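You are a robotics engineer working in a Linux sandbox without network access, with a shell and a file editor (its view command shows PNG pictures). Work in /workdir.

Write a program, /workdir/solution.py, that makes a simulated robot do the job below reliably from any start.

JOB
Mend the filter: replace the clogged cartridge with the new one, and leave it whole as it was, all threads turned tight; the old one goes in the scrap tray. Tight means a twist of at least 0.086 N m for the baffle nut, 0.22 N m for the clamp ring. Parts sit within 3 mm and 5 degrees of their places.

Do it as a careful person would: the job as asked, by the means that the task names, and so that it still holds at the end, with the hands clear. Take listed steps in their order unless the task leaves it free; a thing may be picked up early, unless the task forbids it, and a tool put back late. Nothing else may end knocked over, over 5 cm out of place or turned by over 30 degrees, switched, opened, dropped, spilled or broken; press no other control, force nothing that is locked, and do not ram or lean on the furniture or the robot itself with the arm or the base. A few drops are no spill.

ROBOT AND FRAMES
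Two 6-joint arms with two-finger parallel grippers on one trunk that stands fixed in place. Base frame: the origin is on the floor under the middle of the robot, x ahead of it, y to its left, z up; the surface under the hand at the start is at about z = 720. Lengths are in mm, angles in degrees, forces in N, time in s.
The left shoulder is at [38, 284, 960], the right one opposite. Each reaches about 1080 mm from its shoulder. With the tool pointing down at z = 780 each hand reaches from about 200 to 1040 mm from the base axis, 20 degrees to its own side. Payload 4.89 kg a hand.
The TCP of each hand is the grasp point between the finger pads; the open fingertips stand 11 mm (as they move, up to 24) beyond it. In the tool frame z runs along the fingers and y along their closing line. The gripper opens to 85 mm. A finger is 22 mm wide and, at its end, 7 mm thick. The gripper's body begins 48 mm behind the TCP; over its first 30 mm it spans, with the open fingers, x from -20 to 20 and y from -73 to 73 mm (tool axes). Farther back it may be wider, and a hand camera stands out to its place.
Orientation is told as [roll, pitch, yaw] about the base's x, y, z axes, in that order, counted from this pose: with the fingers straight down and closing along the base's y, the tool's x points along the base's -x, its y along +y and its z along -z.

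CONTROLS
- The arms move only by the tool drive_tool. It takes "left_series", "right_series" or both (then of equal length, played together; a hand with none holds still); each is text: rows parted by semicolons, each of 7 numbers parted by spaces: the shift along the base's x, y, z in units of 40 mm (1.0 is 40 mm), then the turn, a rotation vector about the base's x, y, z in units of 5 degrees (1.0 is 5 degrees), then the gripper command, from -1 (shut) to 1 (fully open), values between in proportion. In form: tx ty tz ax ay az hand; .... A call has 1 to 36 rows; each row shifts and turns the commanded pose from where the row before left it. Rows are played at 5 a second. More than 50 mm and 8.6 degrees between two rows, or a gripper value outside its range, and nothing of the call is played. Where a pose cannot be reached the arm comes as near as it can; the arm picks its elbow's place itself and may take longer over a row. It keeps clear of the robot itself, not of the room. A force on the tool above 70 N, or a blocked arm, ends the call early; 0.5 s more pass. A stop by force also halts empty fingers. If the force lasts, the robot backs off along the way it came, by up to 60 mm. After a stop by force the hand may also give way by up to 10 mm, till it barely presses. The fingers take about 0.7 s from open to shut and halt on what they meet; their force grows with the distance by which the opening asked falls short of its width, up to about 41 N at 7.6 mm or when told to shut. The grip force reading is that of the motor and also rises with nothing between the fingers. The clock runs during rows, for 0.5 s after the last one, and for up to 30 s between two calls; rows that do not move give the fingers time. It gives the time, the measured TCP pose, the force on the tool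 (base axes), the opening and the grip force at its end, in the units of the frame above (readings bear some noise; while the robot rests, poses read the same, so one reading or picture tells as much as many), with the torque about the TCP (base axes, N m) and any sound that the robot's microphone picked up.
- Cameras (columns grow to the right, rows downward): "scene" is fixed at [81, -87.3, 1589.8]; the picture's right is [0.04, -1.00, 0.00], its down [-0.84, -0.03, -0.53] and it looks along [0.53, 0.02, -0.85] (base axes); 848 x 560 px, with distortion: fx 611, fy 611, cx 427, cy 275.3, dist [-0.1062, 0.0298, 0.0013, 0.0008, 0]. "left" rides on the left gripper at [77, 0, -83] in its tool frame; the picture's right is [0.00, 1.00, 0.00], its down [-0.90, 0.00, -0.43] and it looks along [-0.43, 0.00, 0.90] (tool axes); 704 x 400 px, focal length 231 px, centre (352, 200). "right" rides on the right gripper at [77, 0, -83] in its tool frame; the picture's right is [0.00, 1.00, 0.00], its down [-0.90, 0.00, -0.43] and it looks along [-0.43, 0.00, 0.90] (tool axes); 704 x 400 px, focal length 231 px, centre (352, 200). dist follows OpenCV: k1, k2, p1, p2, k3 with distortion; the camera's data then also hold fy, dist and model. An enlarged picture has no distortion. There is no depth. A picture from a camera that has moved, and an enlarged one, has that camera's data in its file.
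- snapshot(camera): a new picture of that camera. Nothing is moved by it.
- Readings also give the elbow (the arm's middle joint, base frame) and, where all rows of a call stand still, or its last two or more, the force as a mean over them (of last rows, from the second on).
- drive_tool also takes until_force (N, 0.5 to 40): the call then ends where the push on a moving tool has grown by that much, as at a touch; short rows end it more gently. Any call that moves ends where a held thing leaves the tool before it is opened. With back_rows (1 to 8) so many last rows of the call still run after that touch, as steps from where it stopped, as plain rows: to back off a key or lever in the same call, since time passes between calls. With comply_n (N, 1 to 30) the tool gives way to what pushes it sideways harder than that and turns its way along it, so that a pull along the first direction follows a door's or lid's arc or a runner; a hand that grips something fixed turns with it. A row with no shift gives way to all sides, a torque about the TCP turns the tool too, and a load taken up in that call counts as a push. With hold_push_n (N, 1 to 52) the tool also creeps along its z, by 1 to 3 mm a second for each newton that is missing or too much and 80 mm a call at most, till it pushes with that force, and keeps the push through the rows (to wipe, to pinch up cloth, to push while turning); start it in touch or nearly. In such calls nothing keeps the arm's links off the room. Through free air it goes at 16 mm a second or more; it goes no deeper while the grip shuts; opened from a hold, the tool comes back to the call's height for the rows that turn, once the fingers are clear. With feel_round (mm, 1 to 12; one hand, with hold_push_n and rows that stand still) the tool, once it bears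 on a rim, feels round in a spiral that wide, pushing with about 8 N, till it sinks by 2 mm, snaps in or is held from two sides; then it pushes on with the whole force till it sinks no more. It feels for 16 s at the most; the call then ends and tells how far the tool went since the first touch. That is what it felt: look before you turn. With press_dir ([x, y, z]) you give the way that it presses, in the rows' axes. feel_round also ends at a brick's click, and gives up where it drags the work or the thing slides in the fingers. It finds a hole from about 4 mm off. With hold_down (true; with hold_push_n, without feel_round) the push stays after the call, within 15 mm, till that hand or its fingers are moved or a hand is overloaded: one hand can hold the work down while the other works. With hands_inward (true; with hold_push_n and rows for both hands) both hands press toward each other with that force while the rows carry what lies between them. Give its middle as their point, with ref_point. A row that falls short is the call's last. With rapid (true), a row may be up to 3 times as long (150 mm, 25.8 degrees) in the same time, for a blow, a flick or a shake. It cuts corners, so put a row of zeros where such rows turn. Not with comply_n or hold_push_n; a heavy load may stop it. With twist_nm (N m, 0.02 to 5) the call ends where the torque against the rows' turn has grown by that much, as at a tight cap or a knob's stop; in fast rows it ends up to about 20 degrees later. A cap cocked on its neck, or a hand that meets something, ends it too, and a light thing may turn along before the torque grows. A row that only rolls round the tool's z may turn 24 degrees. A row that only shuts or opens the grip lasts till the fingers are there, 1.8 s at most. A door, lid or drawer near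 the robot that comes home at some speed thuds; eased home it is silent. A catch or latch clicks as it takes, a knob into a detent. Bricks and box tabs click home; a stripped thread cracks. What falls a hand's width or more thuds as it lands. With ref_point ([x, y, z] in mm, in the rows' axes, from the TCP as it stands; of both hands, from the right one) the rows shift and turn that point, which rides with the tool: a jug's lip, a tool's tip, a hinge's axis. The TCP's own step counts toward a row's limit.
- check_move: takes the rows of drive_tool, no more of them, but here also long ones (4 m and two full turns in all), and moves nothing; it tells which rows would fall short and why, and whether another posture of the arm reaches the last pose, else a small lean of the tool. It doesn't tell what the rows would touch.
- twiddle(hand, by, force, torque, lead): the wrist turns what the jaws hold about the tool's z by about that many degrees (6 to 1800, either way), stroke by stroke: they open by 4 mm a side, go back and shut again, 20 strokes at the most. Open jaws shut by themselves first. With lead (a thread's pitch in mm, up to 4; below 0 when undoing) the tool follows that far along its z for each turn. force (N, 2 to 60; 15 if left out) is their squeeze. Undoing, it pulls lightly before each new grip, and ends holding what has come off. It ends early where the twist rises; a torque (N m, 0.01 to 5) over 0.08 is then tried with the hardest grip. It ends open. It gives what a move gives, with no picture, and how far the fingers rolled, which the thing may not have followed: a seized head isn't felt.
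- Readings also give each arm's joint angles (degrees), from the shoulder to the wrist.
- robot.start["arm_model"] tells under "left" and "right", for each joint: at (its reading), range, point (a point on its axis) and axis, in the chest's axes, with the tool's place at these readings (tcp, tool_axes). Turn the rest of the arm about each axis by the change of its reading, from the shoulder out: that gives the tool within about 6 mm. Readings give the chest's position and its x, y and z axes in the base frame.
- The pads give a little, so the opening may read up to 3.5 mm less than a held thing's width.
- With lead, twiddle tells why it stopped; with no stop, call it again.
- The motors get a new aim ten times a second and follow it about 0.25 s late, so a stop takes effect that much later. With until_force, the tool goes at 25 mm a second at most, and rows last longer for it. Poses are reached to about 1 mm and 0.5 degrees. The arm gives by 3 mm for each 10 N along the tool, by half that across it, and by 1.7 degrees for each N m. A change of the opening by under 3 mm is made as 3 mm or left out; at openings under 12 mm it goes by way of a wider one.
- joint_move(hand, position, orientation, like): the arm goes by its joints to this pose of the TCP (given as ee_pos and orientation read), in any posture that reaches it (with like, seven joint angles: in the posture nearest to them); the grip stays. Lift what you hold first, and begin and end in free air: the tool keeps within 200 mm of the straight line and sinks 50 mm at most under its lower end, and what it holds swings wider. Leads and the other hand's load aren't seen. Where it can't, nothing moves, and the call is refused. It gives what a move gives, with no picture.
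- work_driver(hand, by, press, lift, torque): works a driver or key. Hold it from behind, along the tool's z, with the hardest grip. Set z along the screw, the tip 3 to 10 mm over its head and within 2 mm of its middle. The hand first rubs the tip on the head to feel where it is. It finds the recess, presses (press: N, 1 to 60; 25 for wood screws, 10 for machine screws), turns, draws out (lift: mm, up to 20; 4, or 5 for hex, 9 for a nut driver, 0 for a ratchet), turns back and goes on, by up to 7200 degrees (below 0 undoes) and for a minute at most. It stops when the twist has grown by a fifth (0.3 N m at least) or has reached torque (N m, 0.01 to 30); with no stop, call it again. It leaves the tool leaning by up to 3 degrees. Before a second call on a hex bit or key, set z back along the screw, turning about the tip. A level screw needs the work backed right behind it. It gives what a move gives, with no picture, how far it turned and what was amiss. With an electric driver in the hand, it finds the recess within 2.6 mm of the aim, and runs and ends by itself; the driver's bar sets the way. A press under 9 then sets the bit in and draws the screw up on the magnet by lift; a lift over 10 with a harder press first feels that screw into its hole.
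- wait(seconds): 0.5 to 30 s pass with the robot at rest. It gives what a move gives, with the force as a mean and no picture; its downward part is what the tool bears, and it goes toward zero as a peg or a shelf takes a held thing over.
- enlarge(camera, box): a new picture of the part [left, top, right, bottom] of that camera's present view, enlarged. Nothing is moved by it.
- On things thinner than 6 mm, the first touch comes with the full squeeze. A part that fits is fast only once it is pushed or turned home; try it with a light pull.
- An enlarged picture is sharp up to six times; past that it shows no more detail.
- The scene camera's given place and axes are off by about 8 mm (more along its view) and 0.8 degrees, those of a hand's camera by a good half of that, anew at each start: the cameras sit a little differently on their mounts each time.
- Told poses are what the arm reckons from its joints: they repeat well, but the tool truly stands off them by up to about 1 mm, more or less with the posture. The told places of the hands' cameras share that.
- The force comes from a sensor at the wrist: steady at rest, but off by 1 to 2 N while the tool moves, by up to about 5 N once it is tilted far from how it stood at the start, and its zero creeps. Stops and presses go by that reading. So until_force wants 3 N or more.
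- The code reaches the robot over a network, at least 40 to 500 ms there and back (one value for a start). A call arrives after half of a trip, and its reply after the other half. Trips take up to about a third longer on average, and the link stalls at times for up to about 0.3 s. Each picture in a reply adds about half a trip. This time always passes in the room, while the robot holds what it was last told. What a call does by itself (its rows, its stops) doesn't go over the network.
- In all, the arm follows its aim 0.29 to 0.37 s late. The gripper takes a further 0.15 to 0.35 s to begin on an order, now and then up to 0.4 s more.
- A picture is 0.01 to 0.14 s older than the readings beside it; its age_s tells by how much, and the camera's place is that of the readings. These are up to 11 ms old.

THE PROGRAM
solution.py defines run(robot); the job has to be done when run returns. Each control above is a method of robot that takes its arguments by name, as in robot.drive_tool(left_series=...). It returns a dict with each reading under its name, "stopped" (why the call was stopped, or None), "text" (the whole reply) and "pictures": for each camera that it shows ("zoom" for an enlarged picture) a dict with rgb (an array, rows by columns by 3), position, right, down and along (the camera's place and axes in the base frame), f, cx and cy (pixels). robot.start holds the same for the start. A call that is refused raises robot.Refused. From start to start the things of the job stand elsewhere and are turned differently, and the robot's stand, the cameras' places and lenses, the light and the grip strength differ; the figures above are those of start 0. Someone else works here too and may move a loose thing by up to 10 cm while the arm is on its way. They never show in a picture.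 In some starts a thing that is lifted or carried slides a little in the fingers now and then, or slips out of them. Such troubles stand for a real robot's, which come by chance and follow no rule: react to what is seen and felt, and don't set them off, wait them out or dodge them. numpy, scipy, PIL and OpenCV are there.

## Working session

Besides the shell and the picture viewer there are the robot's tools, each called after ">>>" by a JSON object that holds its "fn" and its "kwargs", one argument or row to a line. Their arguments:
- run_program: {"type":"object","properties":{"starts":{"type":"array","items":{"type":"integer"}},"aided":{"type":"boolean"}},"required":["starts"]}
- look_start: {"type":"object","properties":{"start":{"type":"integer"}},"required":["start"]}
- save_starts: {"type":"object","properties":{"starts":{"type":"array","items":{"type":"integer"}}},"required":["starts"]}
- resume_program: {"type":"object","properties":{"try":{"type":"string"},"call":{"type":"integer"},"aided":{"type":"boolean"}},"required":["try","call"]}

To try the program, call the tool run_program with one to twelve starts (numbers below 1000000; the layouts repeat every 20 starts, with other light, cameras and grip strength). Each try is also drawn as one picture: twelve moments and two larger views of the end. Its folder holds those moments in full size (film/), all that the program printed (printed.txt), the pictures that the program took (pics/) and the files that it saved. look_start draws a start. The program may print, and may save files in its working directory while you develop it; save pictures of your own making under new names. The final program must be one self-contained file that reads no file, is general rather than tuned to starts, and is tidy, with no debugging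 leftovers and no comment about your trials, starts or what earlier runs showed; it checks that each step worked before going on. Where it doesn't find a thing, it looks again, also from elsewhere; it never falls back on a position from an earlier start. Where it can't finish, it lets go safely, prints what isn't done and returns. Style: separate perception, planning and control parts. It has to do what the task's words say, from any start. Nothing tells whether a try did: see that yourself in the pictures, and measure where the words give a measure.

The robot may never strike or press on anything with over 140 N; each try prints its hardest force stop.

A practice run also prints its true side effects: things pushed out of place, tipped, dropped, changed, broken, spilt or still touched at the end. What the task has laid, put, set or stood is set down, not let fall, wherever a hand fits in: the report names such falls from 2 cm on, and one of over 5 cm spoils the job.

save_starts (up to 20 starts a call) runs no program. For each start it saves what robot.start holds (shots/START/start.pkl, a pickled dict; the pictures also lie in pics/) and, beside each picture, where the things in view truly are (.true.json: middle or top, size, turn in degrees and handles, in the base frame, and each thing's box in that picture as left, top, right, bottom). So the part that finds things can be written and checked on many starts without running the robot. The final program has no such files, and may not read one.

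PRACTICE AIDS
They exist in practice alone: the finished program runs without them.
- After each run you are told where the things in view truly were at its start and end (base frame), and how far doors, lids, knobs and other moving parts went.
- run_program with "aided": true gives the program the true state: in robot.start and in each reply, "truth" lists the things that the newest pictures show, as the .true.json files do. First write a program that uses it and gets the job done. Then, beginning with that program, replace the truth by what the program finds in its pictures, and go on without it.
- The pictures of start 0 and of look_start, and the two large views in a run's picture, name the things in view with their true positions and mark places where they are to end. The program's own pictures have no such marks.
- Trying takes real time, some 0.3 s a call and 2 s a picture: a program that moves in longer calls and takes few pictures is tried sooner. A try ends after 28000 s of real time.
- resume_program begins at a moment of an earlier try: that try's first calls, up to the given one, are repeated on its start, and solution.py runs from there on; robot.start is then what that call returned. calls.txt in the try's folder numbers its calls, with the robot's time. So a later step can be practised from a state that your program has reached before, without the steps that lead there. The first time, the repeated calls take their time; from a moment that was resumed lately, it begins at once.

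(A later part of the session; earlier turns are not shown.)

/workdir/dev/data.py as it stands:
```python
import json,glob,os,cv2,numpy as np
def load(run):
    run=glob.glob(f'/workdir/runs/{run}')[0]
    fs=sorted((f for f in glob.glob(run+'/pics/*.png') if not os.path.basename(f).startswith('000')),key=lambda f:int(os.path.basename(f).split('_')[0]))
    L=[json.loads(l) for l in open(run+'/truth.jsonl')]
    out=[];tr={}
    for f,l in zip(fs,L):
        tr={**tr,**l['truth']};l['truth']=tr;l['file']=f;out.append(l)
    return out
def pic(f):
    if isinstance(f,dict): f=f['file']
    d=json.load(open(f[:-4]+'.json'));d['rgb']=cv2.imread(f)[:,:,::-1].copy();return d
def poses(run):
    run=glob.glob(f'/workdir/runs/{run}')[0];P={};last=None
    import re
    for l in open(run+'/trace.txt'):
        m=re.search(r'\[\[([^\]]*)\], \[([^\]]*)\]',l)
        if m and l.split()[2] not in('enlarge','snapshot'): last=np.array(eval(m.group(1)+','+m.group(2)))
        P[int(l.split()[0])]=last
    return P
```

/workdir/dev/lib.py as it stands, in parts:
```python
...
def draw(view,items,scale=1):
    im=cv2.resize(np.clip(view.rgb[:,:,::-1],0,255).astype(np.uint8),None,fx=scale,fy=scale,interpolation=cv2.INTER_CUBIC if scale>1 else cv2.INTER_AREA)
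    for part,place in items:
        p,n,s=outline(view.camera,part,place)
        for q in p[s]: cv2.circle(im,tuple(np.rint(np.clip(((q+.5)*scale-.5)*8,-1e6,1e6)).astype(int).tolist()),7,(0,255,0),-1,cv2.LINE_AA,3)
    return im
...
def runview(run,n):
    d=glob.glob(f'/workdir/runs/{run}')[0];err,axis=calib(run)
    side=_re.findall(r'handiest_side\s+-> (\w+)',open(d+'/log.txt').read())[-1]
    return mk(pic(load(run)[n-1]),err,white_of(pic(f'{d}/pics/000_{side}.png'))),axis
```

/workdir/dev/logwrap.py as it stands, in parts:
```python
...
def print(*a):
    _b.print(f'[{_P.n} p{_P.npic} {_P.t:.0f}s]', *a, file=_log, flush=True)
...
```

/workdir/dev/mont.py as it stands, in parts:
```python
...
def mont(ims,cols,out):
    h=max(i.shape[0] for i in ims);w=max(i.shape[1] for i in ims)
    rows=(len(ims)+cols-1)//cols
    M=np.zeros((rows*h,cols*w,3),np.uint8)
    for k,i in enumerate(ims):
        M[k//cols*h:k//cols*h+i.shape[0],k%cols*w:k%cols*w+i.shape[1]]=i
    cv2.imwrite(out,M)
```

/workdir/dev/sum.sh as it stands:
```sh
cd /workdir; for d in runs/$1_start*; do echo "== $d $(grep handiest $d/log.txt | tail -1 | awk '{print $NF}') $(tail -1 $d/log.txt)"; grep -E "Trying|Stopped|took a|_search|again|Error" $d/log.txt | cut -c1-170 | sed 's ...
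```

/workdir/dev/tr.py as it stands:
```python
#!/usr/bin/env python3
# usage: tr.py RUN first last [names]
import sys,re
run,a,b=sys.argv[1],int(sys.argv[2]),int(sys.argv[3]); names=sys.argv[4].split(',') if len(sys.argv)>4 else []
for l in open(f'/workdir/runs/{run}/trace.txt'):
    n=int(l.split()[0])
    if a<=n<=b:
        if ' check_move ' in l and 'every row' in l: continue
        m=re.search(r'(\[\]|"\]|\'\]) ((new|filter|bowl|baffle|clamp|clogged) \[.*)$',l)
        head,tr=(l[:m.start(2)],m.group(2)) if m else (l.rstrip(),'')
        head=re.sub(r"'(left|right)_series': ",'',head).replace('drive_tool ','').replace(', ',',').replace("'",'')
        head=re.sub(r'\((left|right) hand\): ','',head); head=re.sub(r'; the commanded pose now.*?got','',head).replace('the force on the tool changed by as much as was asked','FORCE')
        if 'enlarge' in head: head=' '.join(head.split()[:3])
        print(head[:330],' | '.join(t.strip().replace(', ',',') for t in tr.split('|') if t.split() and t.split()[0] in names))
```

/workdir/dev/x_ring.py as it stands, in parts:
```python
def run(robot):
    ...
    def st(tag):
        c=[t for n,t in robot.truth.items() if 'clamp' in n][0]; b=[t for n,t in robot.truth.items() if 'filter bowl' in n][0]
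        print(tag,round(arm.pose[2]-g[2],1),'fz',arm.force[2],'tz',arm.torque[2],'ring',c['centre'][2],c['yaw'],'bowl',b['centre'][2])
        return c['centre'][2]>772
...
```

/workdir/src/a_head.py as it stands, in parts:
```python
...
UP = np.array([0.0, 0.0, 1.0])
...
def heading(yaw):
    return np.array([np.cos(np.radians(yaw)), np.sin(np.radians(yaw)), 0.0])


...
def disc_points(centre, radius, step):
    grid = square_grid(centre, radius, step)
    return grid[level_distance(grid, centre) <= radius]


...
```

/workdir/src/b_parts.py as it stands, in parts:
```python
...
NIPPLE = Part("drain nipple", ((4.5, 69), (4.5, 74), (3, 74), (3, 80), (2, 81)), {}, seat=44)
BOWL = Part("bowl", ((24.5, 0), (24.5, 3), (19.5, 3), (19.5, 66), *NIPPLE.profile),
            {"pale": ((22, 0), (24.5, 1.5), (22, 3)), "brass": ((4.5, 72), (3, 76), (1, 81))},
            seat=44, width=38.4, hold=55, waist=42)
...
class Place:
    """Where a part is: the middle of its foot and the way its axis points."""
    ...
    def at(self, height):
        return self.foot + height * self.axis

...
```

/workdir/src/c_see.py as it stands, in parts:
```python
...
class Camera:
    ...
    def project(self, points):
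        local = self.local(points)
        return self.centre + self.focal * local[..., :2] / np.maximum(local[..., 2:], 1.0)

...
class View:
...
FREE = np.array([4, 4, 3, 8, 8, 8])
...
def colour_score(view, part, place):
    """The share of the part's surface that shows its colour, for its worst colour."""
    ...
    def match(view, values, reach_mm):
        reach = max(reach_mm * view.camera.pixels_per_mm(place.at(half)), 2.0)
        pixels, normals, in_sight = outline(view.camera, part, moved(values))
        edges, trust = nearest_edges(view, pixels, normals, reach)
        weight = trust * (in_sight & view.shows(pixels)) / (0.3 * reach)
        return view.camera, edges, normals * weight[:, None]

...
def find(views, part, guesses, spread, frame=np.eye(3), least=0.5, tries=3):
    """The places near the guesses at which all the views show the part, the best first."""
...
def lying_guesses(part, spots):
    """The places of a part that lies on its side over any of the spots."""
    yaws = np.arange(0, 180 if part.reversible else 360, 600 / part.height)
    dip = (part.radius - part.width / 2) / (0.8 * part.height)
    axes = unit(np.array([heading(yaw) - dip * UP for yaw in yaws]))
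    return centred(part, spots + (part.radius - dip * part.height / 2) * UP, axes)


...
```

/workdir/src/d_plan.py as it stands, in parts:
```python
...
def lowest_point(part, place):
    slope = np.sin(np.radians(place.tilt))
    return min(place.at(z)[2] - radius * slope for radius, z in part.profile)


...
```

```bash
cd /workdir && sh dev/sum.sh 026 30 | grep -v "dev slip" | cut -c1-130
```

```text
== runs/026_start60 right [563 p68 992s] cpu 55
[219 p25 387s] SLIP again baffle nut ASIDE 4
[234 p28 408s] > _search  baffle nut 
[305 p45 502s] SLIP again baffle nut SEAT 1
[399 p50 718s] baffle nut 0.18 N m.
[409 p53 730s] SLIP again bowl SEAT 1
[450 p61 782s] SLIP again bowl guard SEAT 5
[561 p68 989s] clamp ring 0.52 N m.
== runs/026_start61 right [665 p85 1139s] cpu 89
[164 p23 228s] SLIP again bowl ASIDE 3
[179 p26 247s] > _search  bowl 
[285 p37 486s] SLIP again clogged cartridge TRAY 3
[303 p41 506s] > _search  clogged cartridge 
[329 p45 550s] Trying again: a pose is out of reach
[370 p55 596s] SLIP again baffle nut SEAT 6
[467 p60 806s] baffle nut 0.16 N m.
[477 p63 818s] SLIP again bowl SEAT 2
[492 p66 835s] > _search  bowl 
[663 p85 1136s] clamp ring 0.46 N m.
== runs/026_start62 right [462 p82 938s] cpu 130
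[130 p17 237s] SLIP again bowl guard ASIDE 7
[145 p20 260s] > _search  bowl guard 
[227 p28 457s] SLIP again baffle nut ASIDE 5
[250 p32 496s] Trying again: the baffle nut is not in the fingers as it should be
[266 p35 518s] > _search  baffle nut 
[309 p48 619s] Trying again: the fingers did not close on the baffle nut
[319 p50 633s] > _search  baffle nut 
[382 p70 772s] Trying again: the fingers met something on the way to the baffle nut
[394 p72 797s] Trying again: the fingers met something on the way to the baffle nut
[406 p74 822s] Trying again: the fingers met something on the way to the baffle nut
[418 p76 847s] Trying again: the fingers met something on the way to the baffle nut
[430 p78 872s] Trying again: the fingers met something on the way to the baffle nut
[442 p80 897s] Trying again: the fingers met something on the way to the baffle nut
[454 p82 923s] Trying again: the fingers met something on the way to the baffle nut
[457 p82 929s] Stopped: the baffle nut is not standing on the table. Not done: take off the baffle nut; put the clogged cartridge 
== runs/026_start63 right [189 p36 409s] cpu 162
[122 p17 185s] SLIP again bowl guard ASIDE 6
[137 p20 204s] > _search  bowl guard 
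[155 p26 228s] > _search  bowl 
[185 p36 385s] Stopped: the bowl was not found. Not done: take off the bowl; take off the baffle nut; put the clogged cartridge in
== runs/026_start65 left [278 p45 599s] cpu 88
[141 p21 270s] SLIP again bowl ASIDE 6
[156 p24 294s] > _search  bowl 
[174 p29 382s] Trying again: the fingers met something on the way to the bowl
[186 p31 410s] Trying again: the fingers met something on the way to the bowl
[198 p33 434s] Trying again: the fingers met something on the way to the bowl
[210 p35 458s] Trying again: the fingers met something on the way to the bowl
[222 p37 481s] Trying again: the fingers met something on the way to the bowl
[234 p39 510s] Trying again: the fingers met something on the way to the bowl
[246 p41 534s] Trying again: the fingers met something on the way to the bowl
[258 p43 557s] Trying again: the fingers met something on the way to the bowl
[270 p45 585s] Trying again: the fingers met something on the way to the bowl
[273 p45 590s] Stopped: the bowl is not standing on the table. Not done: take off the bowl; take off the baffle nut; put the clogg
== runs/026_start67 right [341 p60 716s] cpu 112
[225 p25 452s] SLIP again baffle nut ASIDE 2
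[240 p28 476s] > _search  baffle nut 
[336 p60 699s] Stopped: the baffle nut was not found. Not done: take off the baffle nut; put the clogged cartridge in the tray; fi
== runs/026_start68 left [447 p61 898s] cpu 63
[133 p17 268s] SLIP again bowl guard ASIDE 6
[148 p20 292s] > _search  bowl guard 
[225 p28 499s] SLIP again baffle nut ASIDE 1
[240 p31 523s] > _search  baffle nut 
[442 p61 889s] Stopped: the baffle nut is not standing on the table. Not done: take off the baffle nut; put the clogged cartridge 
== runs/026_start70 left [427 p63 734s] cpu 40
[227 p26 414s] SLIP again baffle nut ASIDE 0
[269 p32 482s] SLIP again clogged cartridge TRAY 5
[287 p36 505s] > _search  clogged cartridge 
[299 p39 526s] Trying again: the fingers met something on the way to the clogged cartridge
[314 p42 549s] Trying again: the fingers met something on the way to the clogged cartridge
[329 p45 575s] Trying again: the fingers met something on the way to the clogged cartridge
[344 p48 599s] Trying again: the fingers met something on the way to the clogged cartridge
[359 p51 624s] Trying again: the fingers met something on the way to the clogged cartridge
[374 p54 648s] Trying again: the fingers met something on the way to the clogged cartridge
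[389 p57 672s] Trying again: the fingers met something on the way to the clogged cartridge
[404 p60 697s] Trying again: the fingers met something on the way to the clogged cartridge
[419 p63 721s] Trying again: the fingers met something on the way to the clogged cartridge
[422 p63 726s] Stopped: the clogged cartridge is not in the scrap tray. Not done: put the clogged cartridge in the tray; fit the n
== runs/026_start71 right [560 p66 1078s] cpu 48
[233 p29 459s] SLIP again clogged cartridge TRAY 0
[303 p43 555s] SLIP again baffle nut SEAT 4
[395 p48 770s] baffle nut 0.20 N m.
[405 p51 785s] SLIP again bowl SEAT 0
[444 p59 842s] SLIP again bowl guard SEAT 4
[558 p66 1075s] clamp ring 0.55 N m.
== runs/026_start74 left [586 p72 1086s] cpu 48
[124 p17 226s] SLIP again bowl guard ASIDE 0
[266 p34 492s] SLIP again clogged cartridge TRAY 3
[284 p38 514s] > _search  clogged cartridge 
[347 p52 605s] SLIP again baffle nut SEAT 1
[441 p57 824s] baffle nut 0.19 N m.
[474 p65 868s] SLIP again bowl guard SEAT 7
[584 p72 1083s] clamp ring 0.56 N m.
== runs/026_start77 right [252 p48 547s] cpu 165
[122 p17 212s] SLIP again bowl guard ASIDE 4
[137 p20 233s] > _search  bowl guard 
[149 p23 255s] Trying again: the fingers met something on the way to the bowl guard
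[172 p28 298s] Trying again: the bowl guard did not come to rest where it should
[191 p31 327s] SLIP again bowl ASIDE 4
[206 p34 347s] > _search  bowl 
[248 p48 524s] Stopped: the bowl was not found. Not done: take off the bowl; take off the baffle nut; put the clogged cartridge in
== runs/026_start78 right [422 p64 690s] cpu 38
[123 p17 193s] SLIP again bowl guard ASIDE 3
[264 p33 438s] SLIP again clogged cartridge TRAY 5
[282 p37 460s] > _search  clogged cartridge 
[294 p40 479s] Trying again: the fingers met something on the way to the clogged cartridge
[309 p43 502s] Trying again: the fingers met something on the way to the clogged cartridge
[324 p46 525s] Trying again: the fingers met something on the way to the clogged cartridge
[339 p49 551s] Trying again: the fingers met something on the way to the clogged cartridge
[354 p52 576s] Trying again: the fingers met something on the way to the clogged cartridge
[369 p55 600s] Trying again: the fingers met something on the way to the clogged cartridge
[384 p58 626s] Trying again: the fingers met something on the way to the clogged cartridge
[399 p61 652s] Trying again: the fingers met something on the way to the clogged cartridge
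[414 p64 676s] Trying again: the fingers met something on the way to the clogged cartridge
[417 p64 680s] Stopped: the clogged cartridge is not in the scrap tray. Not done: put the clogged cartridge in the tray; fit the n
```

```bash
cd /workdir && python3 dev/tr.py 026_start63 112 125 filter,bowl,clamp | cut -c1-250; sed -n '/_pick  bowl guard/,/dev slip/p' runs/026_start63/log.txt | cut -c1-150; grep -h "rise_of drain nipple \[(" runs/02[3-6]*/log.txt | cut -c1-120
```

```text
112 173.8 enlarge filter [583,-17,804] y-135 t0 | bowl [583,-17,802] y-135 t0 | clamp [583,-18,770] y-133 t0
113 176.9 {11,until_force: 5.0} [[584.3,-16.9,821.6],[-0.1,-0.1,-0.1],[0.3,0.2,0.2],[-0.01,0.05,-0.01],60.0,0.1] []  filter [583,-17,804] y-135 t0 | bowl [583,-17,802] y-135 t0 | clamp [583,-18,770] y-133 t0
114 178.9 {1} [[584.3,-16.9,821.6],[-0.1,-0.1,-0.1],[0.0,-0.2,0.6],[0.03,0.04,-0.01],44.1,30.8] []  filter [583,-17,804] y-135 t0 | bowl [583,-17,802] y-135 t0 | clamp [583,-18,770] y-133 t0
115 179.8 {1} [[584.5,-17.1,824.0],[-0.1,-0.1,-0.1],[0.7,-0.1,-1.5],[0.02,0.09,-0.03],44.1,30.8] []  filter [583,-17,807] y-135 t0 | bowl [583,-17,805] y-135 t0 | clamp [583,-18,770] y-133 t0
116 180.6 {1} [[585.5,-17.2,823.8],[-0.2,0.3,-0.2],[-2.5,0.2,-0.4],[-0.14,0.2,-0.05],44.1,30.6] []  filter [584,-17,807] y-135 t0 | bowl [584,-17,805] y-135 t0 | clamp [583,-18,770] y-133 t0
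117 181.5 {1} [[584.5,-16.4,823.8],[-0.7,-0.2,-0.1],[1.1,-5.0,-2.0],[-0.31,-0.04,0.0],44.1,30.8] []  filter [583,-17,807] y-135 t1 | bowl [583,-17,805] y-135 t1 | clamp [583,-18,770] y-133 t0
118 182.3 {1} [[582.8,-17.4,823.9],[-0.1,-0.6,-0.2],[5.1,0.1,-1.2],[-0.07,-0.21,0.0],44.1,30.7] []  filter [582,-18,807] y-135 t1 | bowl [582,-17,805] y-135 t1 | clamp [583,-18,770] y-133 t0
119 183.1 {1} [[583.5,-18.7,823.4],[0.4,-0.1,-0.1],[0.4,4.7,-0.9],[0.07,-0.03,0.01],44.1,30.8] []  filter [582,-19,807] y-134 t1 | bowl [583,-19,805] y-134 t1 | clamp [583,-18,770] y-133 t0
120 184.4 {3} [[584.0,-17.0,830.2],[0.0,-0.1,-0.1],[0.0,-0.2,-0.5],[0.04,0.03,-0.02],44.1,30.2] []  filter [583,-17,813] y-134 t1 | bowl [583,-17,811] y-134 t1 | clamp [583,-17,775] y-133 t1
121 185.2 {1,until_force: 8} [[583.9,-17.0,833.9],[0.0,-0.1,-0.1],[0.6,0.1,-1.8],[0.0,0.1,0.0],44.1,30.2] []  filter [583,-17,817] y-134 t1 | bowl [583,-17,815] y-134 t1 | clamp [584,-17,778] y-133 t1
122 185.2 enlarge filter [583,-17,817] y-134 t1 | bowl [583,-17,815] y-134 t1 | clamp [584,-17,778] y-133 t1
124 189.4 {12} [[504.2,72.3,858.7],[-0.2,0.2,-0.2],[0.3,0.0,0.4],[0.03,0.06,0.02],0.0,23.5] [heard: thud]  filter [525,49,760] y-133 t0 | bowl [524,49,758] y-134 t0 | clamp [524,49,728] y-133 t0
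125 190.7 {3} [[504.2,72.3,858.7],[-0.2,0.2,-0.2],[0.2,0.0,0.3],[0.02,0.03,0.02],0.0,23.1] []  filter [525,49,760] y-133 t0 | bowl [524,49,758] y-134 t0 | clamp [524,49,728] y-133 t0
[109 p15 171s] > _pick  bowl guard 
[112 p16 174s]    find glance bowl guard [([583.9, -17.1, 801.7], 0.4, 0.89, 0.99)] [0.5, 0.46]
[122 p17 185s]    find rise_of drain nipple [] []
[122 p17 185s]    rise_of  drain nipple  -> None 
[122 p17 185s] SLIP again bowl guard ASIDE 6
[122 p17 185s] > _put  ASIDE
[125 p17 191s] Trying again: dev slip
[132 p17 219s]    find rise_of drain nipple [([584.5, -89.2, 816.0], 0.7, 0.58, 1.0)] []
[127 p17 227s]    find rise_of drain nipple [([625.0, -0.2, 816.9], 0.5, 0.69, 1.0)] []
[120 p17 190s]    find rise_of drain nipple [([625.7, -0.0, 816.4], 0.7, 0.72, 1.0)] []
[203 p25 358s]    find rise_of drain nipple [([584.7, -88.2, 815.1], 0.1, 0.59, 1.0)] []
[291 p34 500s]    find rise_of drain nipple [([584.6, -88.3, 816.0], 0.3, 0.62, 1.0)] []
[124 p17 197s]    find rise_of drain nipple [([584.5, -88.5, 817.2], 0.5, 0.6, 1.0)] []
[125 p17 187s]    find rise_of drain nipple [([584.3, -88.5, 816.5], 0.4, 0.59, 1.0)] []
[133 p18 194s]    find rise_of drain nipple [([582.6, -89.4, 818.8], 0.7, 0.6, 1.0)] []
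[127 p17 236s]    find rise_of drain nipple [([584.1, -88.8, 816.3], 0.4, 0.62, 1.0)] []
[123 p17 204s]    find rise_of drain nipple [([624.4, 0.4, 818.2], 0.2, 0.66, 1.0)] []
[131 p18 212s]    find rise_of drain nipple [([626.1, 1.3, 816.4], 0.6, 0.65, 1.0)] []
[145 p20 219s]    find rise_of drain nipple [([625.3, -0.2, 817.7], 0.4, 0.69, 1.0)] []
```

```bash
cd /workdir && cat > /tmp/v.py <<'EOF'
exec(open('/workdir/dev/lib.py').read())
ims=[]
for r,n in (('026_start63',17),('026_start62',17),('026_start74',17),('026_start77',17)):
    v,ax=runview(r,n); print(ax); ims.append(draw(v,[(NIPPLE,Place(ax+(44+12.5)*UP,UP))] if r[-2:]!='62' else []))
mont(ims,2,'/workdir/dev/m.png')
EOF
python3 /tmp/v.py
```

```text
[583.84 -17.63 719.58]
[724.29  -0.06 719.55]
[724.78  -0.47 720.53]
[654.15 -88.23 719.86]
```

View /workdir/dev/m.png

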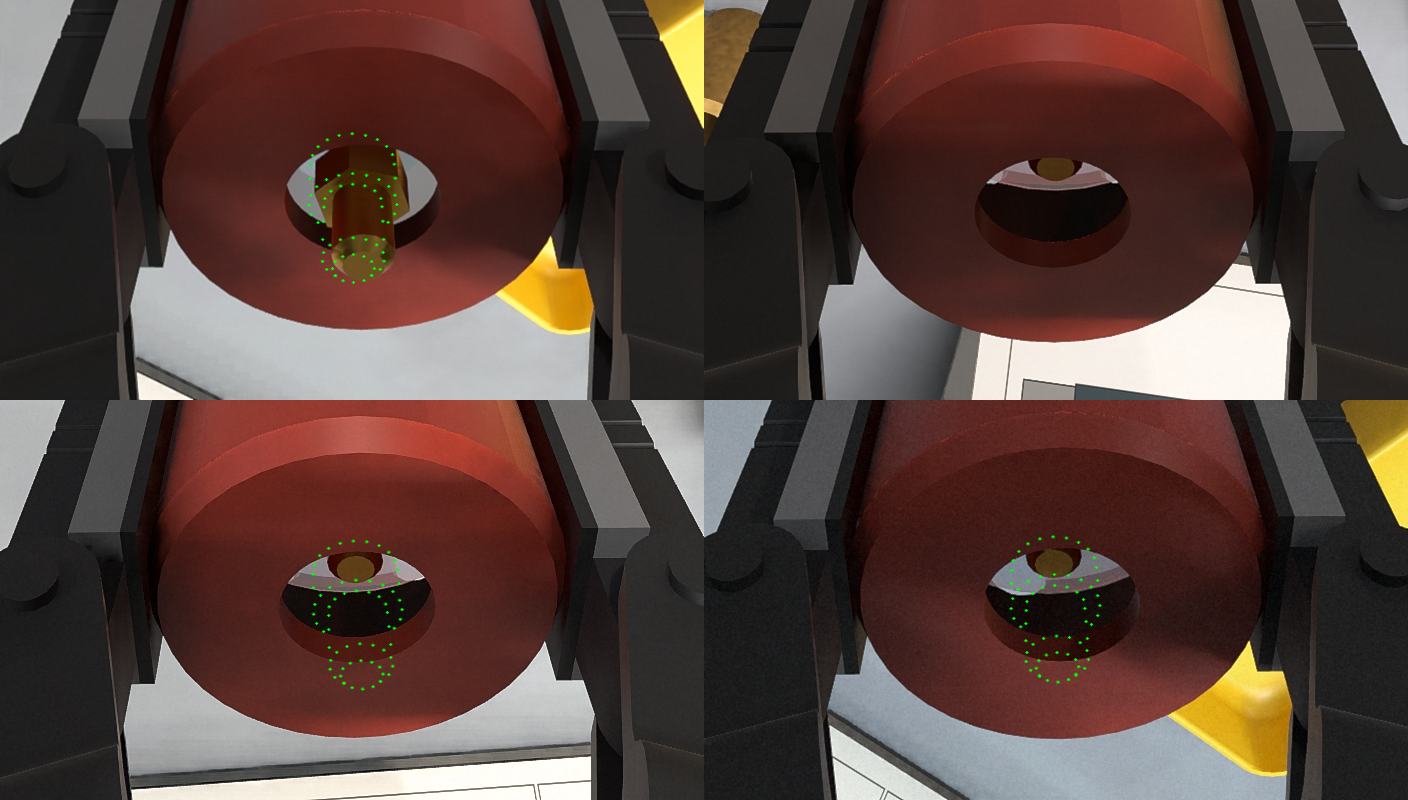

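```bash
cd /workdir && cat > dev/t_nipple.py <<'EOF'
exec(open('/workdir/dev/lib.py').read())
import re
TIP=replace(NIPPLE,colours={"brass":((3,79),(2,81),(1,81))})
res={True:[],False:[]}
for d in sorted(glob.glob('/workdir/runs/02[2346]_start*')):
    run=d.split('/')[-1];R=load(run)
    for a in open(d+'/log.txt'):
        m=re.match(r'\[(\d+) p(\d+) .*find rise_of drain',a)
        if not m: continue
        n=int(m.group(2));v,ax=runview(run,n);t=R[n-1]['truth']
        rise=t['bowl guard']['centre'][2]-802;stuck=t['filter bowl']['centre'][2]>809
        s=float(colour_score(v,TIP,Place(ax+(44+rise)*UP,UP)))
        f=find([v],NIPPLE,Place(disc_points(ax+44*UP,2.5,.8)[:,None]+np.outer(range(8,16),UP),UP),np.array([1,1,2,.5,.5,.5]),least=.2)
        res[stuck].append((round(s,2),round(float(f[0].score),2) if f else 0))
for k in res: print(k,sorted(res[k]))
EOF
python3 dev/t_nipple.py
```

```text
True [(0.52, 0.58), (0.62, 0.57), (0.62, 0.59), (0.62, 0.61), (0.62, 0.62), (0.67, 0.59), (0.67, 0.66), (0.71, 0.69), (0.76, 0.6), (0.76, 0.63), (0.76, 0.67), (0.76, 0.69), (0.76, 0.72)]
False [(0.0, 0), (0.0, 0), (0.0, 0), (0.0, 0), (0.0, 0), (0.0, 0), (0.0, 0), (0.0, 0), (0.0, 0), (0.0, 0), (0.0, 0), (0.0, 0), (0.0, 0), (0.0, 0), (0.0, 0), (0.0, 0), (0.0, 0), (0.0, 0), (0.0, 0), (0.0, 0), (0.0, 0), (0.0, 0), (0.0, 0), (0.0, 0), (0.0, 0), (0.0, 0), (0.0, 0), (0.0, 0), (0.0, 0), (0.0, 0), (0.0, 0), (0.0, 0), (0.0, 0), (0.0, 0), (0.0, 0), (0.0, 0), (0.0, 0), (0.0, 0)]
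```

```bash
cd /workdir && python3 dev/tr.py 026_start65 170 174 filter | grep -v check_m| cut -c1-250;python3 dev/tr.py 026_start70 295 299 clogged | cut -c1-250;python3 dev/tr.py 026_start78 290 294 clogged | cut -c1-250;python3 dev/tr.py 026_start62 378 382 baffle | cut -c1-250; python3 dev/tr.py 026_start77 145 172 bowl,clamp | grep -v check_m| cut -c1-250; cat > /tmp/v.py <<'EOF'
exec(open('/workdir/dev/lib.py').read())
ims=[]
for r,n in (('026_start65',29),('026_start70',39),('026_start78',40),('026_start62',70),('026_start77',23),('026_start77',35)):
    v,ax=runview(r,n); ims.append(draw(v,[]))
mont(ims,2,'/workdir/dev/m.png')
EOF
python3 /tmp/v.py
```

```text
170 370.7 {15} [[520.2,-86.1,870.6],[-0.2,-0.3,50.0],[0.2,0.3,0.0],[-0.05,0.06,0.02],85.2,0.0] []  filter [521,-85,741] y-147 t95
171 370.7 enlarge filter [521,-85,741] y-147 t95
173 377.9 {13} [[521.2,-86.0,816.1],[0.2,-0.1,123.2],[0.3,0.2,-0.3],[-0.03,0.04,0.0],63.3,0.0] []  filter [521,-85,741] y-147 t95
174 381.5 {13,until_force: 5.0} [[521.8,-85.9,762.7],[-0.4,0.1,123.7],[0.2,0.1,0.9],[-0.02,-0.02,-0.01],63.3,0.7] ["stopped in row 13 FORCE"]  filter [521,-85,741] y-147 t95
295 517.3 {15} [[639.4,69.3,864.6],[0.1,0.0,49.9],[0.8,0.6,-0.7],[-0.12,0.11,0.0],84.8,0.2] []  clogged [639,68,735] y-12 t79
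296 517.3 enlarge clogged [639,68,735] y-12 t79
298 524.3 {18} [[639.3,67.8,784.0],[-0.1,0.1,-67.6],[1.3,0.0,-0.5],[-0.03,0.18,0.01],38.5,0.1] []  clogged [639,68,735] y-12 t79
299 526.2 {8,until_force: 5.0} [[639.7,67.9,766.7],[-0.2,0.0,-67.5],[0.1,-0.6,1.5],[0.02,0.05,0.0],38.5,0.6] ["stopped in row 6 FORCE"]  clogged [639,68,735] y-12 t79
290 472.0 {15} [[605.2,74.8,869.1],[-0.1,0.0,50.0],[0.3,-0.4,0.5],[0.04,0.03,0.01],85.2,0.0] []  clogged [606,77,732] y71 t90
291 472.0 enlarge clogged [606,77,732] y71 t90
293 477.5 {15} [[572.6,88.6,774.4],[-0.1,-44.8,-19.1],[-0.7,-0.2,0.4],[0.06,-0.01,0.1],38.0,0.1] []  clogged [606,77,732] y71 t90
294 479.4 {8,until_force: 5.0} [[586.0,84.8,761.1],[0.6,-45.0,-19.5],[0.6,0.5,1.6],[0.04,0.05,-0.01],38.4,0.0] ["stopped in row 7 FORCE"]  clogged [606,77,732] y71 t90
378 763.5 {15} [[621.1,100.8,864.0],[0.0,0.1,50.1],[0.1,-0.5,-0.3],[0.04,0.0,-0.02],85.2,0.1] []  baffle [650,125,733] y-14 t104
379 763.5 enlarge baffle [650,125,733] y-14 t104
381 770.4 {15} [[654.9,120.4,783.5],[0.2,0.3,134.2],[-0.1,-0.3,-0.2],[0.04,-0.02,-0.03],42.8,0.1] []  baffle [650,125,733] y-14 t104
382 772.0 {8,until_force: 5.0} [[655.0,120.7,773.8],[0.3,0.3,134.2],[0.1,-0.6,0.9],[0.02,0.08,-0.01],42.8,0.3] ["stopped in row 4 FORCE"]  baffle [650,125,733] y-14 t104
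145 247.4 {15} [[538.1,-49.8,871.2],[0.1,-0.1,49.9],[-0.1,0.1,0.3],[-0.01,-0.02,0.01],85.2,0.0] []  bowl [538,-49,743] y18 t92 | clamp [595,28,728] y-166 t180
146 247.4 enlarge bowl [538,-49,743] y18 t92 | clamp [595,28,728] y-166 t180
148 253.3 {12} [[521.3,9.3,791.1],[0.0,35.1,106.9],[-0.3,-0.9,1.5],[0.21,-0.03,0.05],63.2,0.1] []  bowl [538,-49,743] y18 t92 | clamp [595,28,728] y-166 t180
149 255.4 {11,until_force: 5.0} [[525.0,-3.6,771.6],[0.2,35.0,106.9],[-0.1,-0.7,1.4],[0.15,-0.03,0.02],63.2,0.2] ["stopped in row 7 FORCE"]  bowl [538,-49,743] y18 t92 | clamp [595,28,728] y-166 t180
150 256.9 {3} [[524.9,-3.4,771.9],[0.0,35.0,106.8],[-0.8,-1.4,1.1],[0.22,-0.1,0.08],63.2,0.0] []  bowl [538,-49,743] y18 t92 | clamp [595,28,728] y-166 t180
151 258.8 {5} [[515.5,26.4,817.1],[-0.1,35.0,106.8],[-0.7,-1.1,0.2],[0.12,-0.13,0.04],63.2,0.0] []  bowl [538,-49,743] y18 t92 | clamp [595,28,728] y-166 t180
152 260.3 {1} [[515.5,26.4,817.0],[0.0,35.0,106.8],[-0.6,-1.4,0.2],[0.15,-0.12,0.05],85.2,0.1] []  bowl [538,-49,743] y18 t92 | clamp [595,28,728] y-166 t180
154 266.4 {24} [[538.6,-46.2,875.0],[-0.2,0.1,-49.9],[-0.4,0.3,0.2],[-0.03,-0.04,-0.02],85.2,0.0] []  bowl [538,-49,743] y18 t92 | clamp [595,28,728] y-166 t180
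155 266.4 enlarge bowl [538,-49,743] y18 t92 | clamp [595,28,728] y-166 t180
157 270.9 {15} [[539.3,-46.6,875.2],[-0.2,0.1,50.0],[-0.4,0.0,0.3],[0.01,-0.04,0.0],85.2,0.0] []  bowl [538,-49,743] y18 t92 | clamp [595,28,728] y-166 t180
158 270.9 enlarge bowl [538,-49,743] y18 t92 | clamp [595,28,728] y-166 t180
160 278.6 {21} [[557.6,-114.5,787.7],[-0.1,45.0,-74.0],[-0.5,-0.5,-1.3],[0.2,0.01,-0.05],63.2,0.1] []  bowl [538,-49,743] y18 t92 | clamp [595,28,728] y-166 t180
161 281.8 {11,until_force: 5.0} [[546.3,-77.0,749.1],[-0.1,44.9,-74.0],[-0.2,-0.6,-1.9],[0.28,0.06,-0.03],63.2,0.0] []  bowl [538,-49,743] y18 t92 | clamp [595,28,728] y-166 t180
162 283.9 {1} [[546.4,-77.2,749.1],[-0.1,44.9,-74.0],[-0.1,-0.5,-2.1],[0.3,0.08,0.0],48.0,30.6] []  bowl [537,-48,743] y17 t92 | clamp [595,28,728] y-166 t180
163 285.2 {2,until_force: 12} [[546.3,-77.1,759.2],[-0.1,44.9,-74.0],[-0.6,-0.1,-3.8],[0.32,0.05,-0.07],48.0,30.6] []  bowl [537,-48,753] y17 t92 | clamp [595,28,728] y-166 t180
165 291.4 {23} [[587.5,18.1,824.0],[0.2,-44.4,30.1],[-0.8,-0.6,0.0],[0.04,-0.02,0.02],48.0,30.8] []  bowl [593,20,793] y109 t178 | clamp [595,28,728] y-166 t180
166 291.4 enlarge bowl [593,20,793] y109 t178 | clamp [595,28,728] y-166 t180
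168 294.1 {3} [[587.4,18.2,825.2],[-0.2,-44.8,30.3],[-0.7,-0.4,0.0],[0.03,-0.01,0.0],48.0,30.5] []  bowl [593,20,794] y109 t178 | clamp [595,28,728] y-166 t180
169 296.3 {8,until_force: 5} [[588.2,18.6,802.4],[-0.3,-44.9,30.3],[-1.1,-0.5,0.4],[0.09,-0.09,0.0],48.0,31.0] ["stopped in row 8 FORCE"]  bowl [593,20,772] y109 t178 | clamp [594,28,728] y-167 t180
170 296.3 enlarge bowl [593,20,772] y109 t178 | clamp [594,28,728] y-167 t180
171 298.3 {3,until_force: 10} [[588.7,18.5,801.9],[0.1,-45.0,29.8],[-0.9,-0.3,0.6],[0.08,-0.03,0.0],48.0,30.6] ["stopped in row 3 FORCE"]  bowl [593,20,771] y108 t178 | clamp [594,27,728] y-166 t180
172 298.3 enlarge bowl [593,20,771] y108 t178 | clamp [594,27,728] y-166 t180
```

View /workdir/dev/m.png

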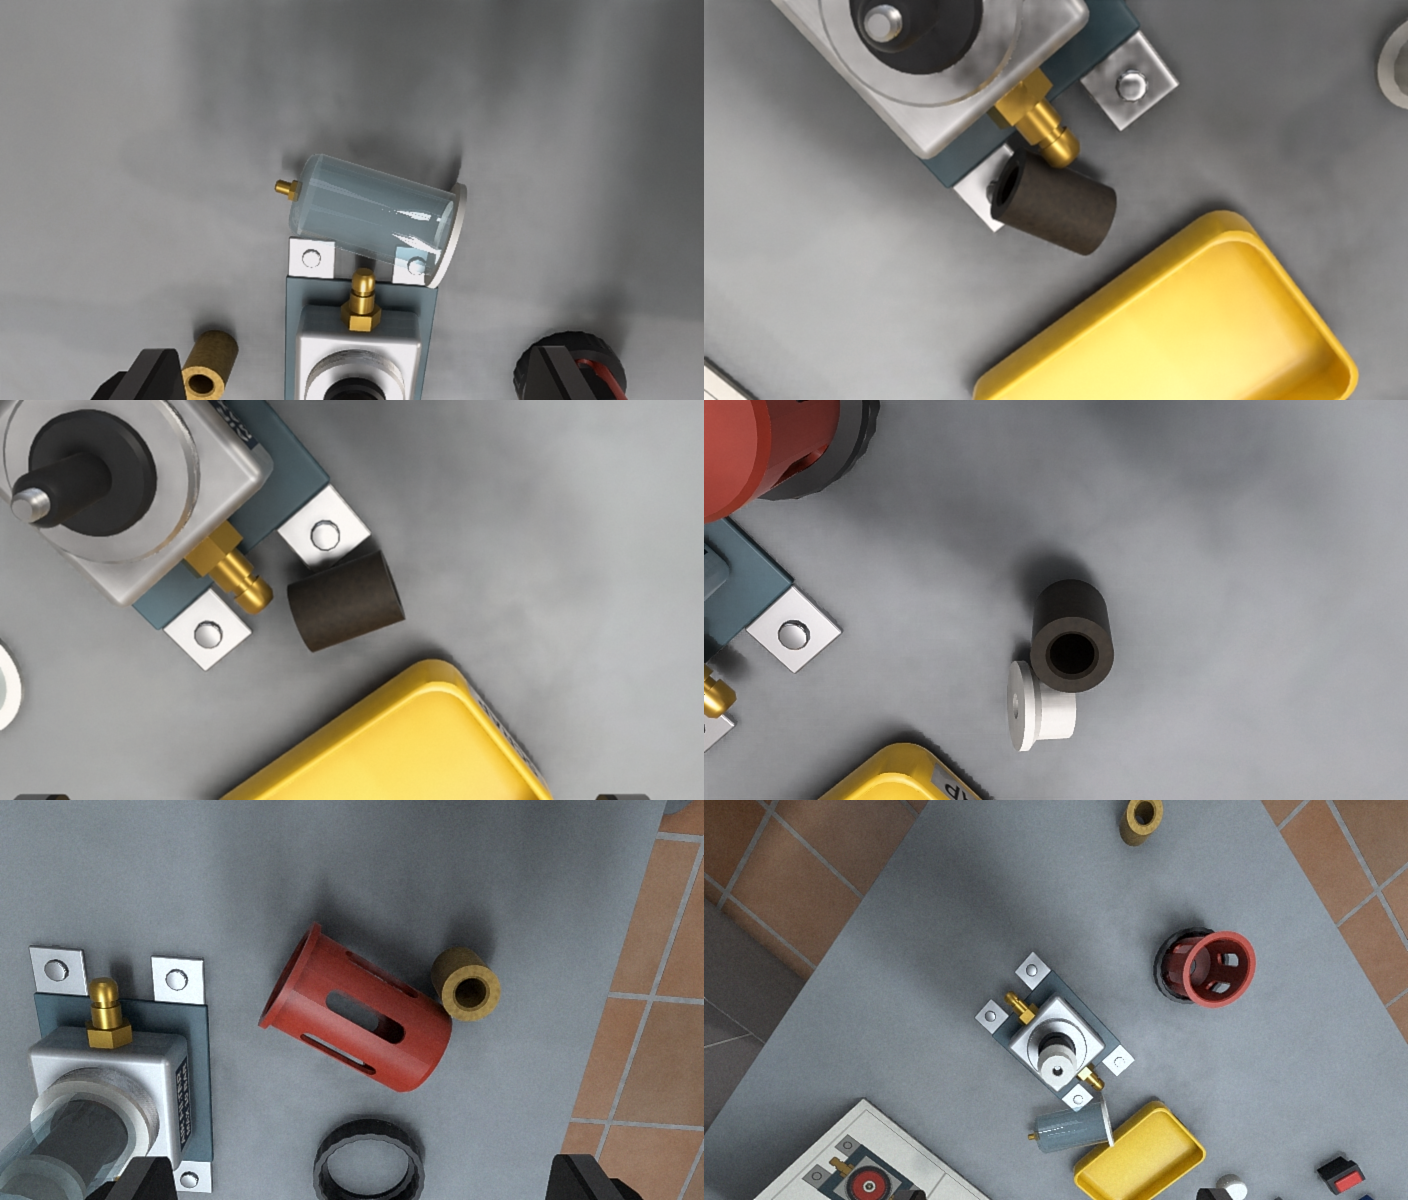

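```bash
cd /workdir && lg(){ awk -v a=$2 -v b=$3 '{n=substr($1,2)+0; if(n>=a&&n<=b)print}' runs/$1/log.txt | grep -v "\[\] \[\]" | cut -c1-150; }; cat > dev/lg.sh <<'EOF'
awk -v a=$2 -v b=$3 '{n=substr($1,2)+0; if(n>=a&&n<=b)print}' /workdir/runs/$1/log.txt | grep -v "\[\] \[\]" | sed 's/find <genexpr>//' | cut -c1-150
EOF
lg 026_start62 227 252; python3 dev/tr.py 026_start62 229 238 baffle | grep -v check_m | cut -c1-200; echo; lg 026_start68 240 300;  python3 dev/tr.py 026_start68 250 290 baffle | grep -v "check_m\|enlarge"| cut -c1-200; echo; lg 026_start77 206 250; python3 dev/tr.py 026_start77 208 208 filter
```

```text
[227 p28 457s] SLIP again baffle nut ASIDE 5
[227 p28 457s] > _put  ASIDE
[230 p28 463s] Trying again: dev slip
[230 p28 463s] > let_go 
[236 p29 472s] > _inspect  baffle nut 
[242 p31 480s]    find <genexpr> baffle nut [([724.5, -0.0, 784.3], 5.5, 0.58, 0.72)] []
[242 p31 480s] > _pick  baffle nut 
[247 p31 491s] > _put  ASIDE
[250 p32 496s] Trying again: the baffle nut is not in the fingers as it should be
[250 p32 496s] > let_go 
229 461.1 {11} [[679.5,49.9,856.0],[-0.2,0.2,94.4],[0.7,-0.9,0.4],[0.13,0.09,-0.07],0.0,31.6] []  baffle [568,135,733] y-50 t104
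230 462.7 {3} [[679.5,49.9,855.8],[-0.2,0.2,94.5],[0.8,-0.7,0.4],[0.1,0.11,-0.07],0.0,31.1] []  baffle [572,192,733] y165 t104
231 464.1 {3} [[679.5,49.9,855.8],[-0.2,0.2,94.5],[0.7,-0.7,0.3],[0.1,0.09,-0.07],0.0,31.7] []  baffle [630,112,733] y27 t104
232 466.0 {5} [[679.3,49.7,910.5],[-0.2,0.2,94.5],[0.3,-0.4,-0.1],[0.05,0.07,-0.04],0.0,31.1] []  baffle [650,125,733] y-32 t104
233 468.1 {1} [[679.2,49.8,910.8],[-0.2,0.2,94.5],[0.1,-0.6,0.0],[0.08,0.03,-0.04],85.2,0.1] []  baffle [650,125,733] y-32 t104
235 472.1 {14} [[723.5,-0.8,885.2],[-0.1,-0.2,-0.2],[0.6,-0.3,0.3],[0.04,0.09,-0.01],85.2,0.0] []  baffle [650,125,733] y-32 t104
236 472.1 enlarge 
238 475.7 {9} [[724.5,0.2,946.4],[0.1,-0.3,-50.2],[0.6,-0.6,-0.4],[0.08,0.06,-0.01],85.2,0.1] []  

[240 p31 523s] > _search  baffle nut 
[243 p32 528s]    find <genexpr> baffle nut [([561.5, -75.4, 728.1], 9.1, 0.53, 0.99)] [0.51]
[243 p32 528s]    find <genexpr> baffle nut [([464.3, -30.5, 735.9], 104.0, 0.59, 0.99)] []
[243 p32 528s]    find <genexpr> baffle nut [([587.0, -18.4, 783.4], 16.5, 0.68, 0.92)] [0.68, 0.64]
[243 p32 528s] > _inspect  baffle nut 
[249 p34 548s] > _inspect  baffle nut 
[255 p36 559s]    find <genexpr> baffle nut [([463.8, -30.1, 732.9], 104.0, 0.74, 0.99)] []
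[255 p36 559s] > _pick  baffle nut 
[260 p36 572s] > _put  ASIDE
[263 p37 575s]    find fits baffle nut [([433.4, -17.8, 772.9], 92.7, 0.74, 1.0)] [0.74, 0.74]
[263 p37 575s]    check_grasp  -> [ 2.06  0.08 11.15] -103.53568022575477
[270 p37 587s] > _inspect  baffle nut 
[276 p39 596s]    find <genexpr> baffle nut [([436.9, -14.0, 733.0], 103.9, 0.74, 0.99)] [0.74]
[276 p39 596s] > _pick  baffle nut 
[281 p39 608s] > _put  ASIDE
[284 p40 611s]    find fits baffle nut [([433.0, -17.9, 773.7], 92.9, 0.74, 1.0)] [0.74, 0.74]
[284 p40 611s]    check_grasp  -> [ 1.58  0.47 12.18] -103.69154753135771
[292 p40 625s] > _inspect  baffle nut 
[298 p42 634s]    find <genexpr> baffle nut [([437.3, -26.2, 732.4], 103.9, 0.74, 0.99)] []
[298 p42 634s] > _pick  baffle nut 
251 553.9 {16} [[465.0,-30.6,871.1],[0.1,-0.2,-50.1],[0.1,0.5,0.0],[-0.07,0.03,0.03],85.3,0.1] []  
254 559.1 {15} [[465.0,-30.4,871.2],[0.0,-0.1,50.1],[0.7,0.5,-0.1],[-0.09,0.11,0.02],85.3,0.1] []  baffle [464,-30,733] y87 t104
257 565.5 {10} [[457.6,-30.4,784.8],[0.1,0.1,3.9],[0.4,0.5,-0.2],[-0.08,0.09,0.03],43.2,0.0] []  baffle [464,-30,733] y87 t104
258 568.1 {8,until_force: 5.0} [[457.8,-30.1,746.1],[0.1,0.1,3.9],[1.0,0.3,-0.2],[-0.06,0.17,0.02],43.2,0.0] []  baffle [464,-30,733] y87 t104
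259 570.5 {1} [[457.7,-30.1,746.2],[0.1,0.1,3.9],[0.8,0.5,-0.3],[-0.06,0.15,0.02],28.4,31.6] []  baffle [464,-30,733] y87 t104
260 571.9 {2,until_force: 12} [[457.7,-30.0,756.5],[0.1,0.1,3.9],[1.0,0.3,-0.5],[-0.04,0.18,0.02],28.4,32.1] []  baffle [464,-30,743] y87 t104
262 574.9 {5} [[424.8,-17.8,784.6],[0.1,-10.8,-0.3],[0.8,0.5,-0.5],[-0.09,0.13,0.02],28.4,31.9] []  baffle [434,-18,773] y88 t93
265 578.1 {3} [[424.9,-17.8,784.7],[0.1,-10.8,-0.3],[0.8,0.4,-0.4],[-0.08,0.13,0.02],28.4,31.7] []  baffle [434,-18,773] y88 t93
266 580.5 {7,until_force: 5} [[424.6,-17.8,749.5],[-0.4,-10.5,0.3],[0.5,0.8,-0.1],[-0.13,0.11,0.02],28.4,31.7] []  baffle [433,-18,737] y88 t93
267 582.2 {7,until_force: 5} [[424.9,-18.0,746.2],[-0.3,-10.5,0.3],[0.3,0.7,0.6],[-0.14,0.09,0.02],28.4,32.4] ["stopped in row 4 FORCE"]  baffle [433,-18,734] y88 t93
268 583.5 {1} [[425.0,-18.0,746.2],[-0.3,-10.5,0.3],[0.3,0.9,0.1],[-0.15,0.07,0.02],28.4,31.8] []  baffle [433,-18,734] y88 t93
269 585.2 {1} [[425.0,-18.0,746.3],[-0.3,-10.5,0.3],[0.3,0.9,0.4],[-0.16,0.08,0.02],42.4,0.0] []  baffle [437,-14,733] y84 t104
270 586.8 {3} [[417.7,-17.4,783.8],[-0.4,-10.5,0.3],[0.5,0.2,-0.2],[-0.04,0.08,0.03],42.4,0.3] []  baffle [437,-14,733] y84 t104
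272 590.6 {11} [[432.9,-18.5,869.7],[0.2,0.1,-50.1],[0.6,0.7,-0.4],[-0.11,0.13,0.01],85.3,0.1] []  baffle [437,-14,733] y84 t104
275 595.8 {15} [[433.1,-18.6,869.6],[0.0,-0.1,49.9],[1.1,0.5,-0.2],[-0.08,0.16,0.01],85.3,0.0] []  baffle [437,-14,733] y84 t104
278 602.5 {11} [[430.4,-13.7,784.5],[0.0,0.2,-5.0],[0.7,0.2,-0.3],[-0.06,0.11,0.02],42.9,0.0] []  baffle [437,-14,733] y84 t104
279 605.1 {8,until_force: 5.0} [[430.4,-13.7,747.4],[0.0,0.1,-5.0],[0.8,0.0,0.4],[-0.01,0.12,0.03],42.9,0.1] []  baffle [437,-14,733] y84 t104
280 606.8 {1} [[430.4,-13.7,747.5],[0.0,0.1,-5.0],[0.8,0.3,0.2],[-0.05,0.12,0.03],28.9,31.8] []  baffle [437,-14,733] y84 t104
281 608.3 {2,until_force: 12} [[430.5,-13.9,757.1],[0.0,0.1,-5.0],[0.8,0.4,-0.7],[-0.07,0.14,0.01],28.9,31.7] []  baffle [437,-14,743] y84 t104
283 611.2 {5} [[423.8,-18.4,786.4],[-0.1,-10.8,-0.1],[0.8,1.1,-0.1],[-0.17,0.15,0.01],28.9,31.9] []  baffle [433,-18,773] y90 t93
286 614.6 {3} [[423.8,-17.9,785.2],[-0.1,-10.7,-0.1],[1.1,0.9,-0.1],[-0.14,0.18,0.01],28.9,32.0] []  baffle [433,-18,772] y90 t93
287 615.9 {1} [[424.3,-18.2,785.3],[-0.1,-10.7,0.2],[0.9,1.3,0.0],[-0.17,0.13,0.02],28.9,31.9] []  baffle [434,-18,772] y90 t93
288 618.3 {7,until_force: 5} [[424.6,-18.8,750.6],[-0.1,-10.7,0.4],[0.1,1.1,0.2],[-0.18,0.05,-0.01],28.9,31.2] []  baffle [434,-19,738] y90 t93
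289 620.1 {7,until_force: 5} [[425.0,-18.8,747.1],[0.0,-10.8,0.3],[0.4,0.8,0.6],[-0.17,0.1,0.0],28.9,31.7] ["stopped in row 4 FORCE"]  baffle [434,-19,734] y90 t93
290 621.3 {1} [[425.0,-18.8,747.1],[0.0,-10.8,0.3],[0.3,0.9,0.3],[-0.15,0.07,0.0],28.9,31.7] []  baffle [434,-19,734] y90 t93

[206 p34 347s] > _search  bowl 
[209 p35 351s]    find <genexpr> bowl [([738.9, -77.5, 739.3], 94.5, 0.58, 0.6)] [0.52]
[209 p35 351s] > _inspect  bowl 
[218 p38 382s]    find <genexpr> bowl [([738.6, -77.1, 739.4], 94.9, 0.53, 0.5)] []
[218 p38 382s] > _inspect  bowl 
[233 p43 459s]    find <genexpr> bowl [([740.8, -79.8, 735.6], 94.3, 0.72, 0.5)] []
[233 p43 459s] > _inspect  bowl 
[248 p48 524s] Stopped: the bowl was not found. Not done: take off the bowl; take off the baffle nut; put the clogged cartridge in the tray; fit the n
[248 p48 524s] > let_go 
208 350.8 {9} [[654.2,-88.5,979.7],[-0.1,-0.1,0.0],[0.3,-0.7,-0.5],[0.11,0.04,0.0],85.2,0.1] []  filter [738,-78,741] y14 t95
```

```bash
cd /workdir && cat > /tmp/v.py <<'EOF'
exec(open('/workdir/dev/lib.py').read())
ims=[]
for r,ns,yaw in (('026_start78',(39,40),90),):
  for z in (6,21,34):
    for n in ns:
        v,ax=runview(r,n)
        t=np.arange(-90,90,.4);U,V=np.meshgrid(t,np.arange(-50,50,.4))
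        P=ax+U[...,None]*heading(yaw)+V[...,None]*heading(yaw+90)+z*UP
        im=cv2.remap(np.clip(v.rgb[:,:,::-1],0,255).astype(np.uint8),v.camera.project(P).astype(np.float32),None,cv2.INTER_LINEAR)
        for k in range(-80,81,10):
            cv2.line(im,(int((k+90)/.4),120),(int((k+90)/.4),130),(0,0,255),1); cv2.line(im,(295,int((k+50)/.4)),(305,int((k+50)/.4)),(0,0,255),1)
        ims.append(im)
mont(ims,2,'/workdir/dev/m.png')
for ns in ((36,37),(39,40)):
    vs=[runview('026_start77',n)[0] for n in ns]
    g=lying_guesses(BOWL,disc_points(np.array([738,-78,720.]),8,2))
    for p in find(vs,replace(BOWL,colours={}),g,FREE,least=.2): print(p.at(40),p.tilt,p.score,[colour_score(v,BOWL,p) for v in vs],lowest_point(BOWL,p))
EOF
python3 /tmp/v.py
```

```text
[737.56 -77.19 741.51] 94.89544331769494 0.6398911448938613 [np.float64(0.03125), np.float64(0.9878048780487805)] 719.85827098296
[743.32 -75.82 743.79] 93.51209476128068 0.32206421901327165 [np.float64(0.03125), np.float64(0.09821428571428573)] 721.6050162971427
[733.71 -78.74 741.15] 93.96727453850083 0.26743679692121347 [np.float64(0.03125), np.float64(0.23484848484848486)] 719.2730645292589
[737.78 -77.29 741.25] 94.89933626585821 0.6364744636457607 [np.float64(0.03125), np.float64(0.8921568627450981)] 719.6027959650354
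[743.25 -75.92 743.37] 93.53163667210906 0.3239832778110723 [np.float64(0.03125), np.float64(0.10784313725490198)] 721.1988913968611
[732.78 -78.83 740.7 ] 94.51150240751882 0.26172949569271914 [np.float64(0.03125), np.float64(0.15909090909090912)] 719.1858662569796
```

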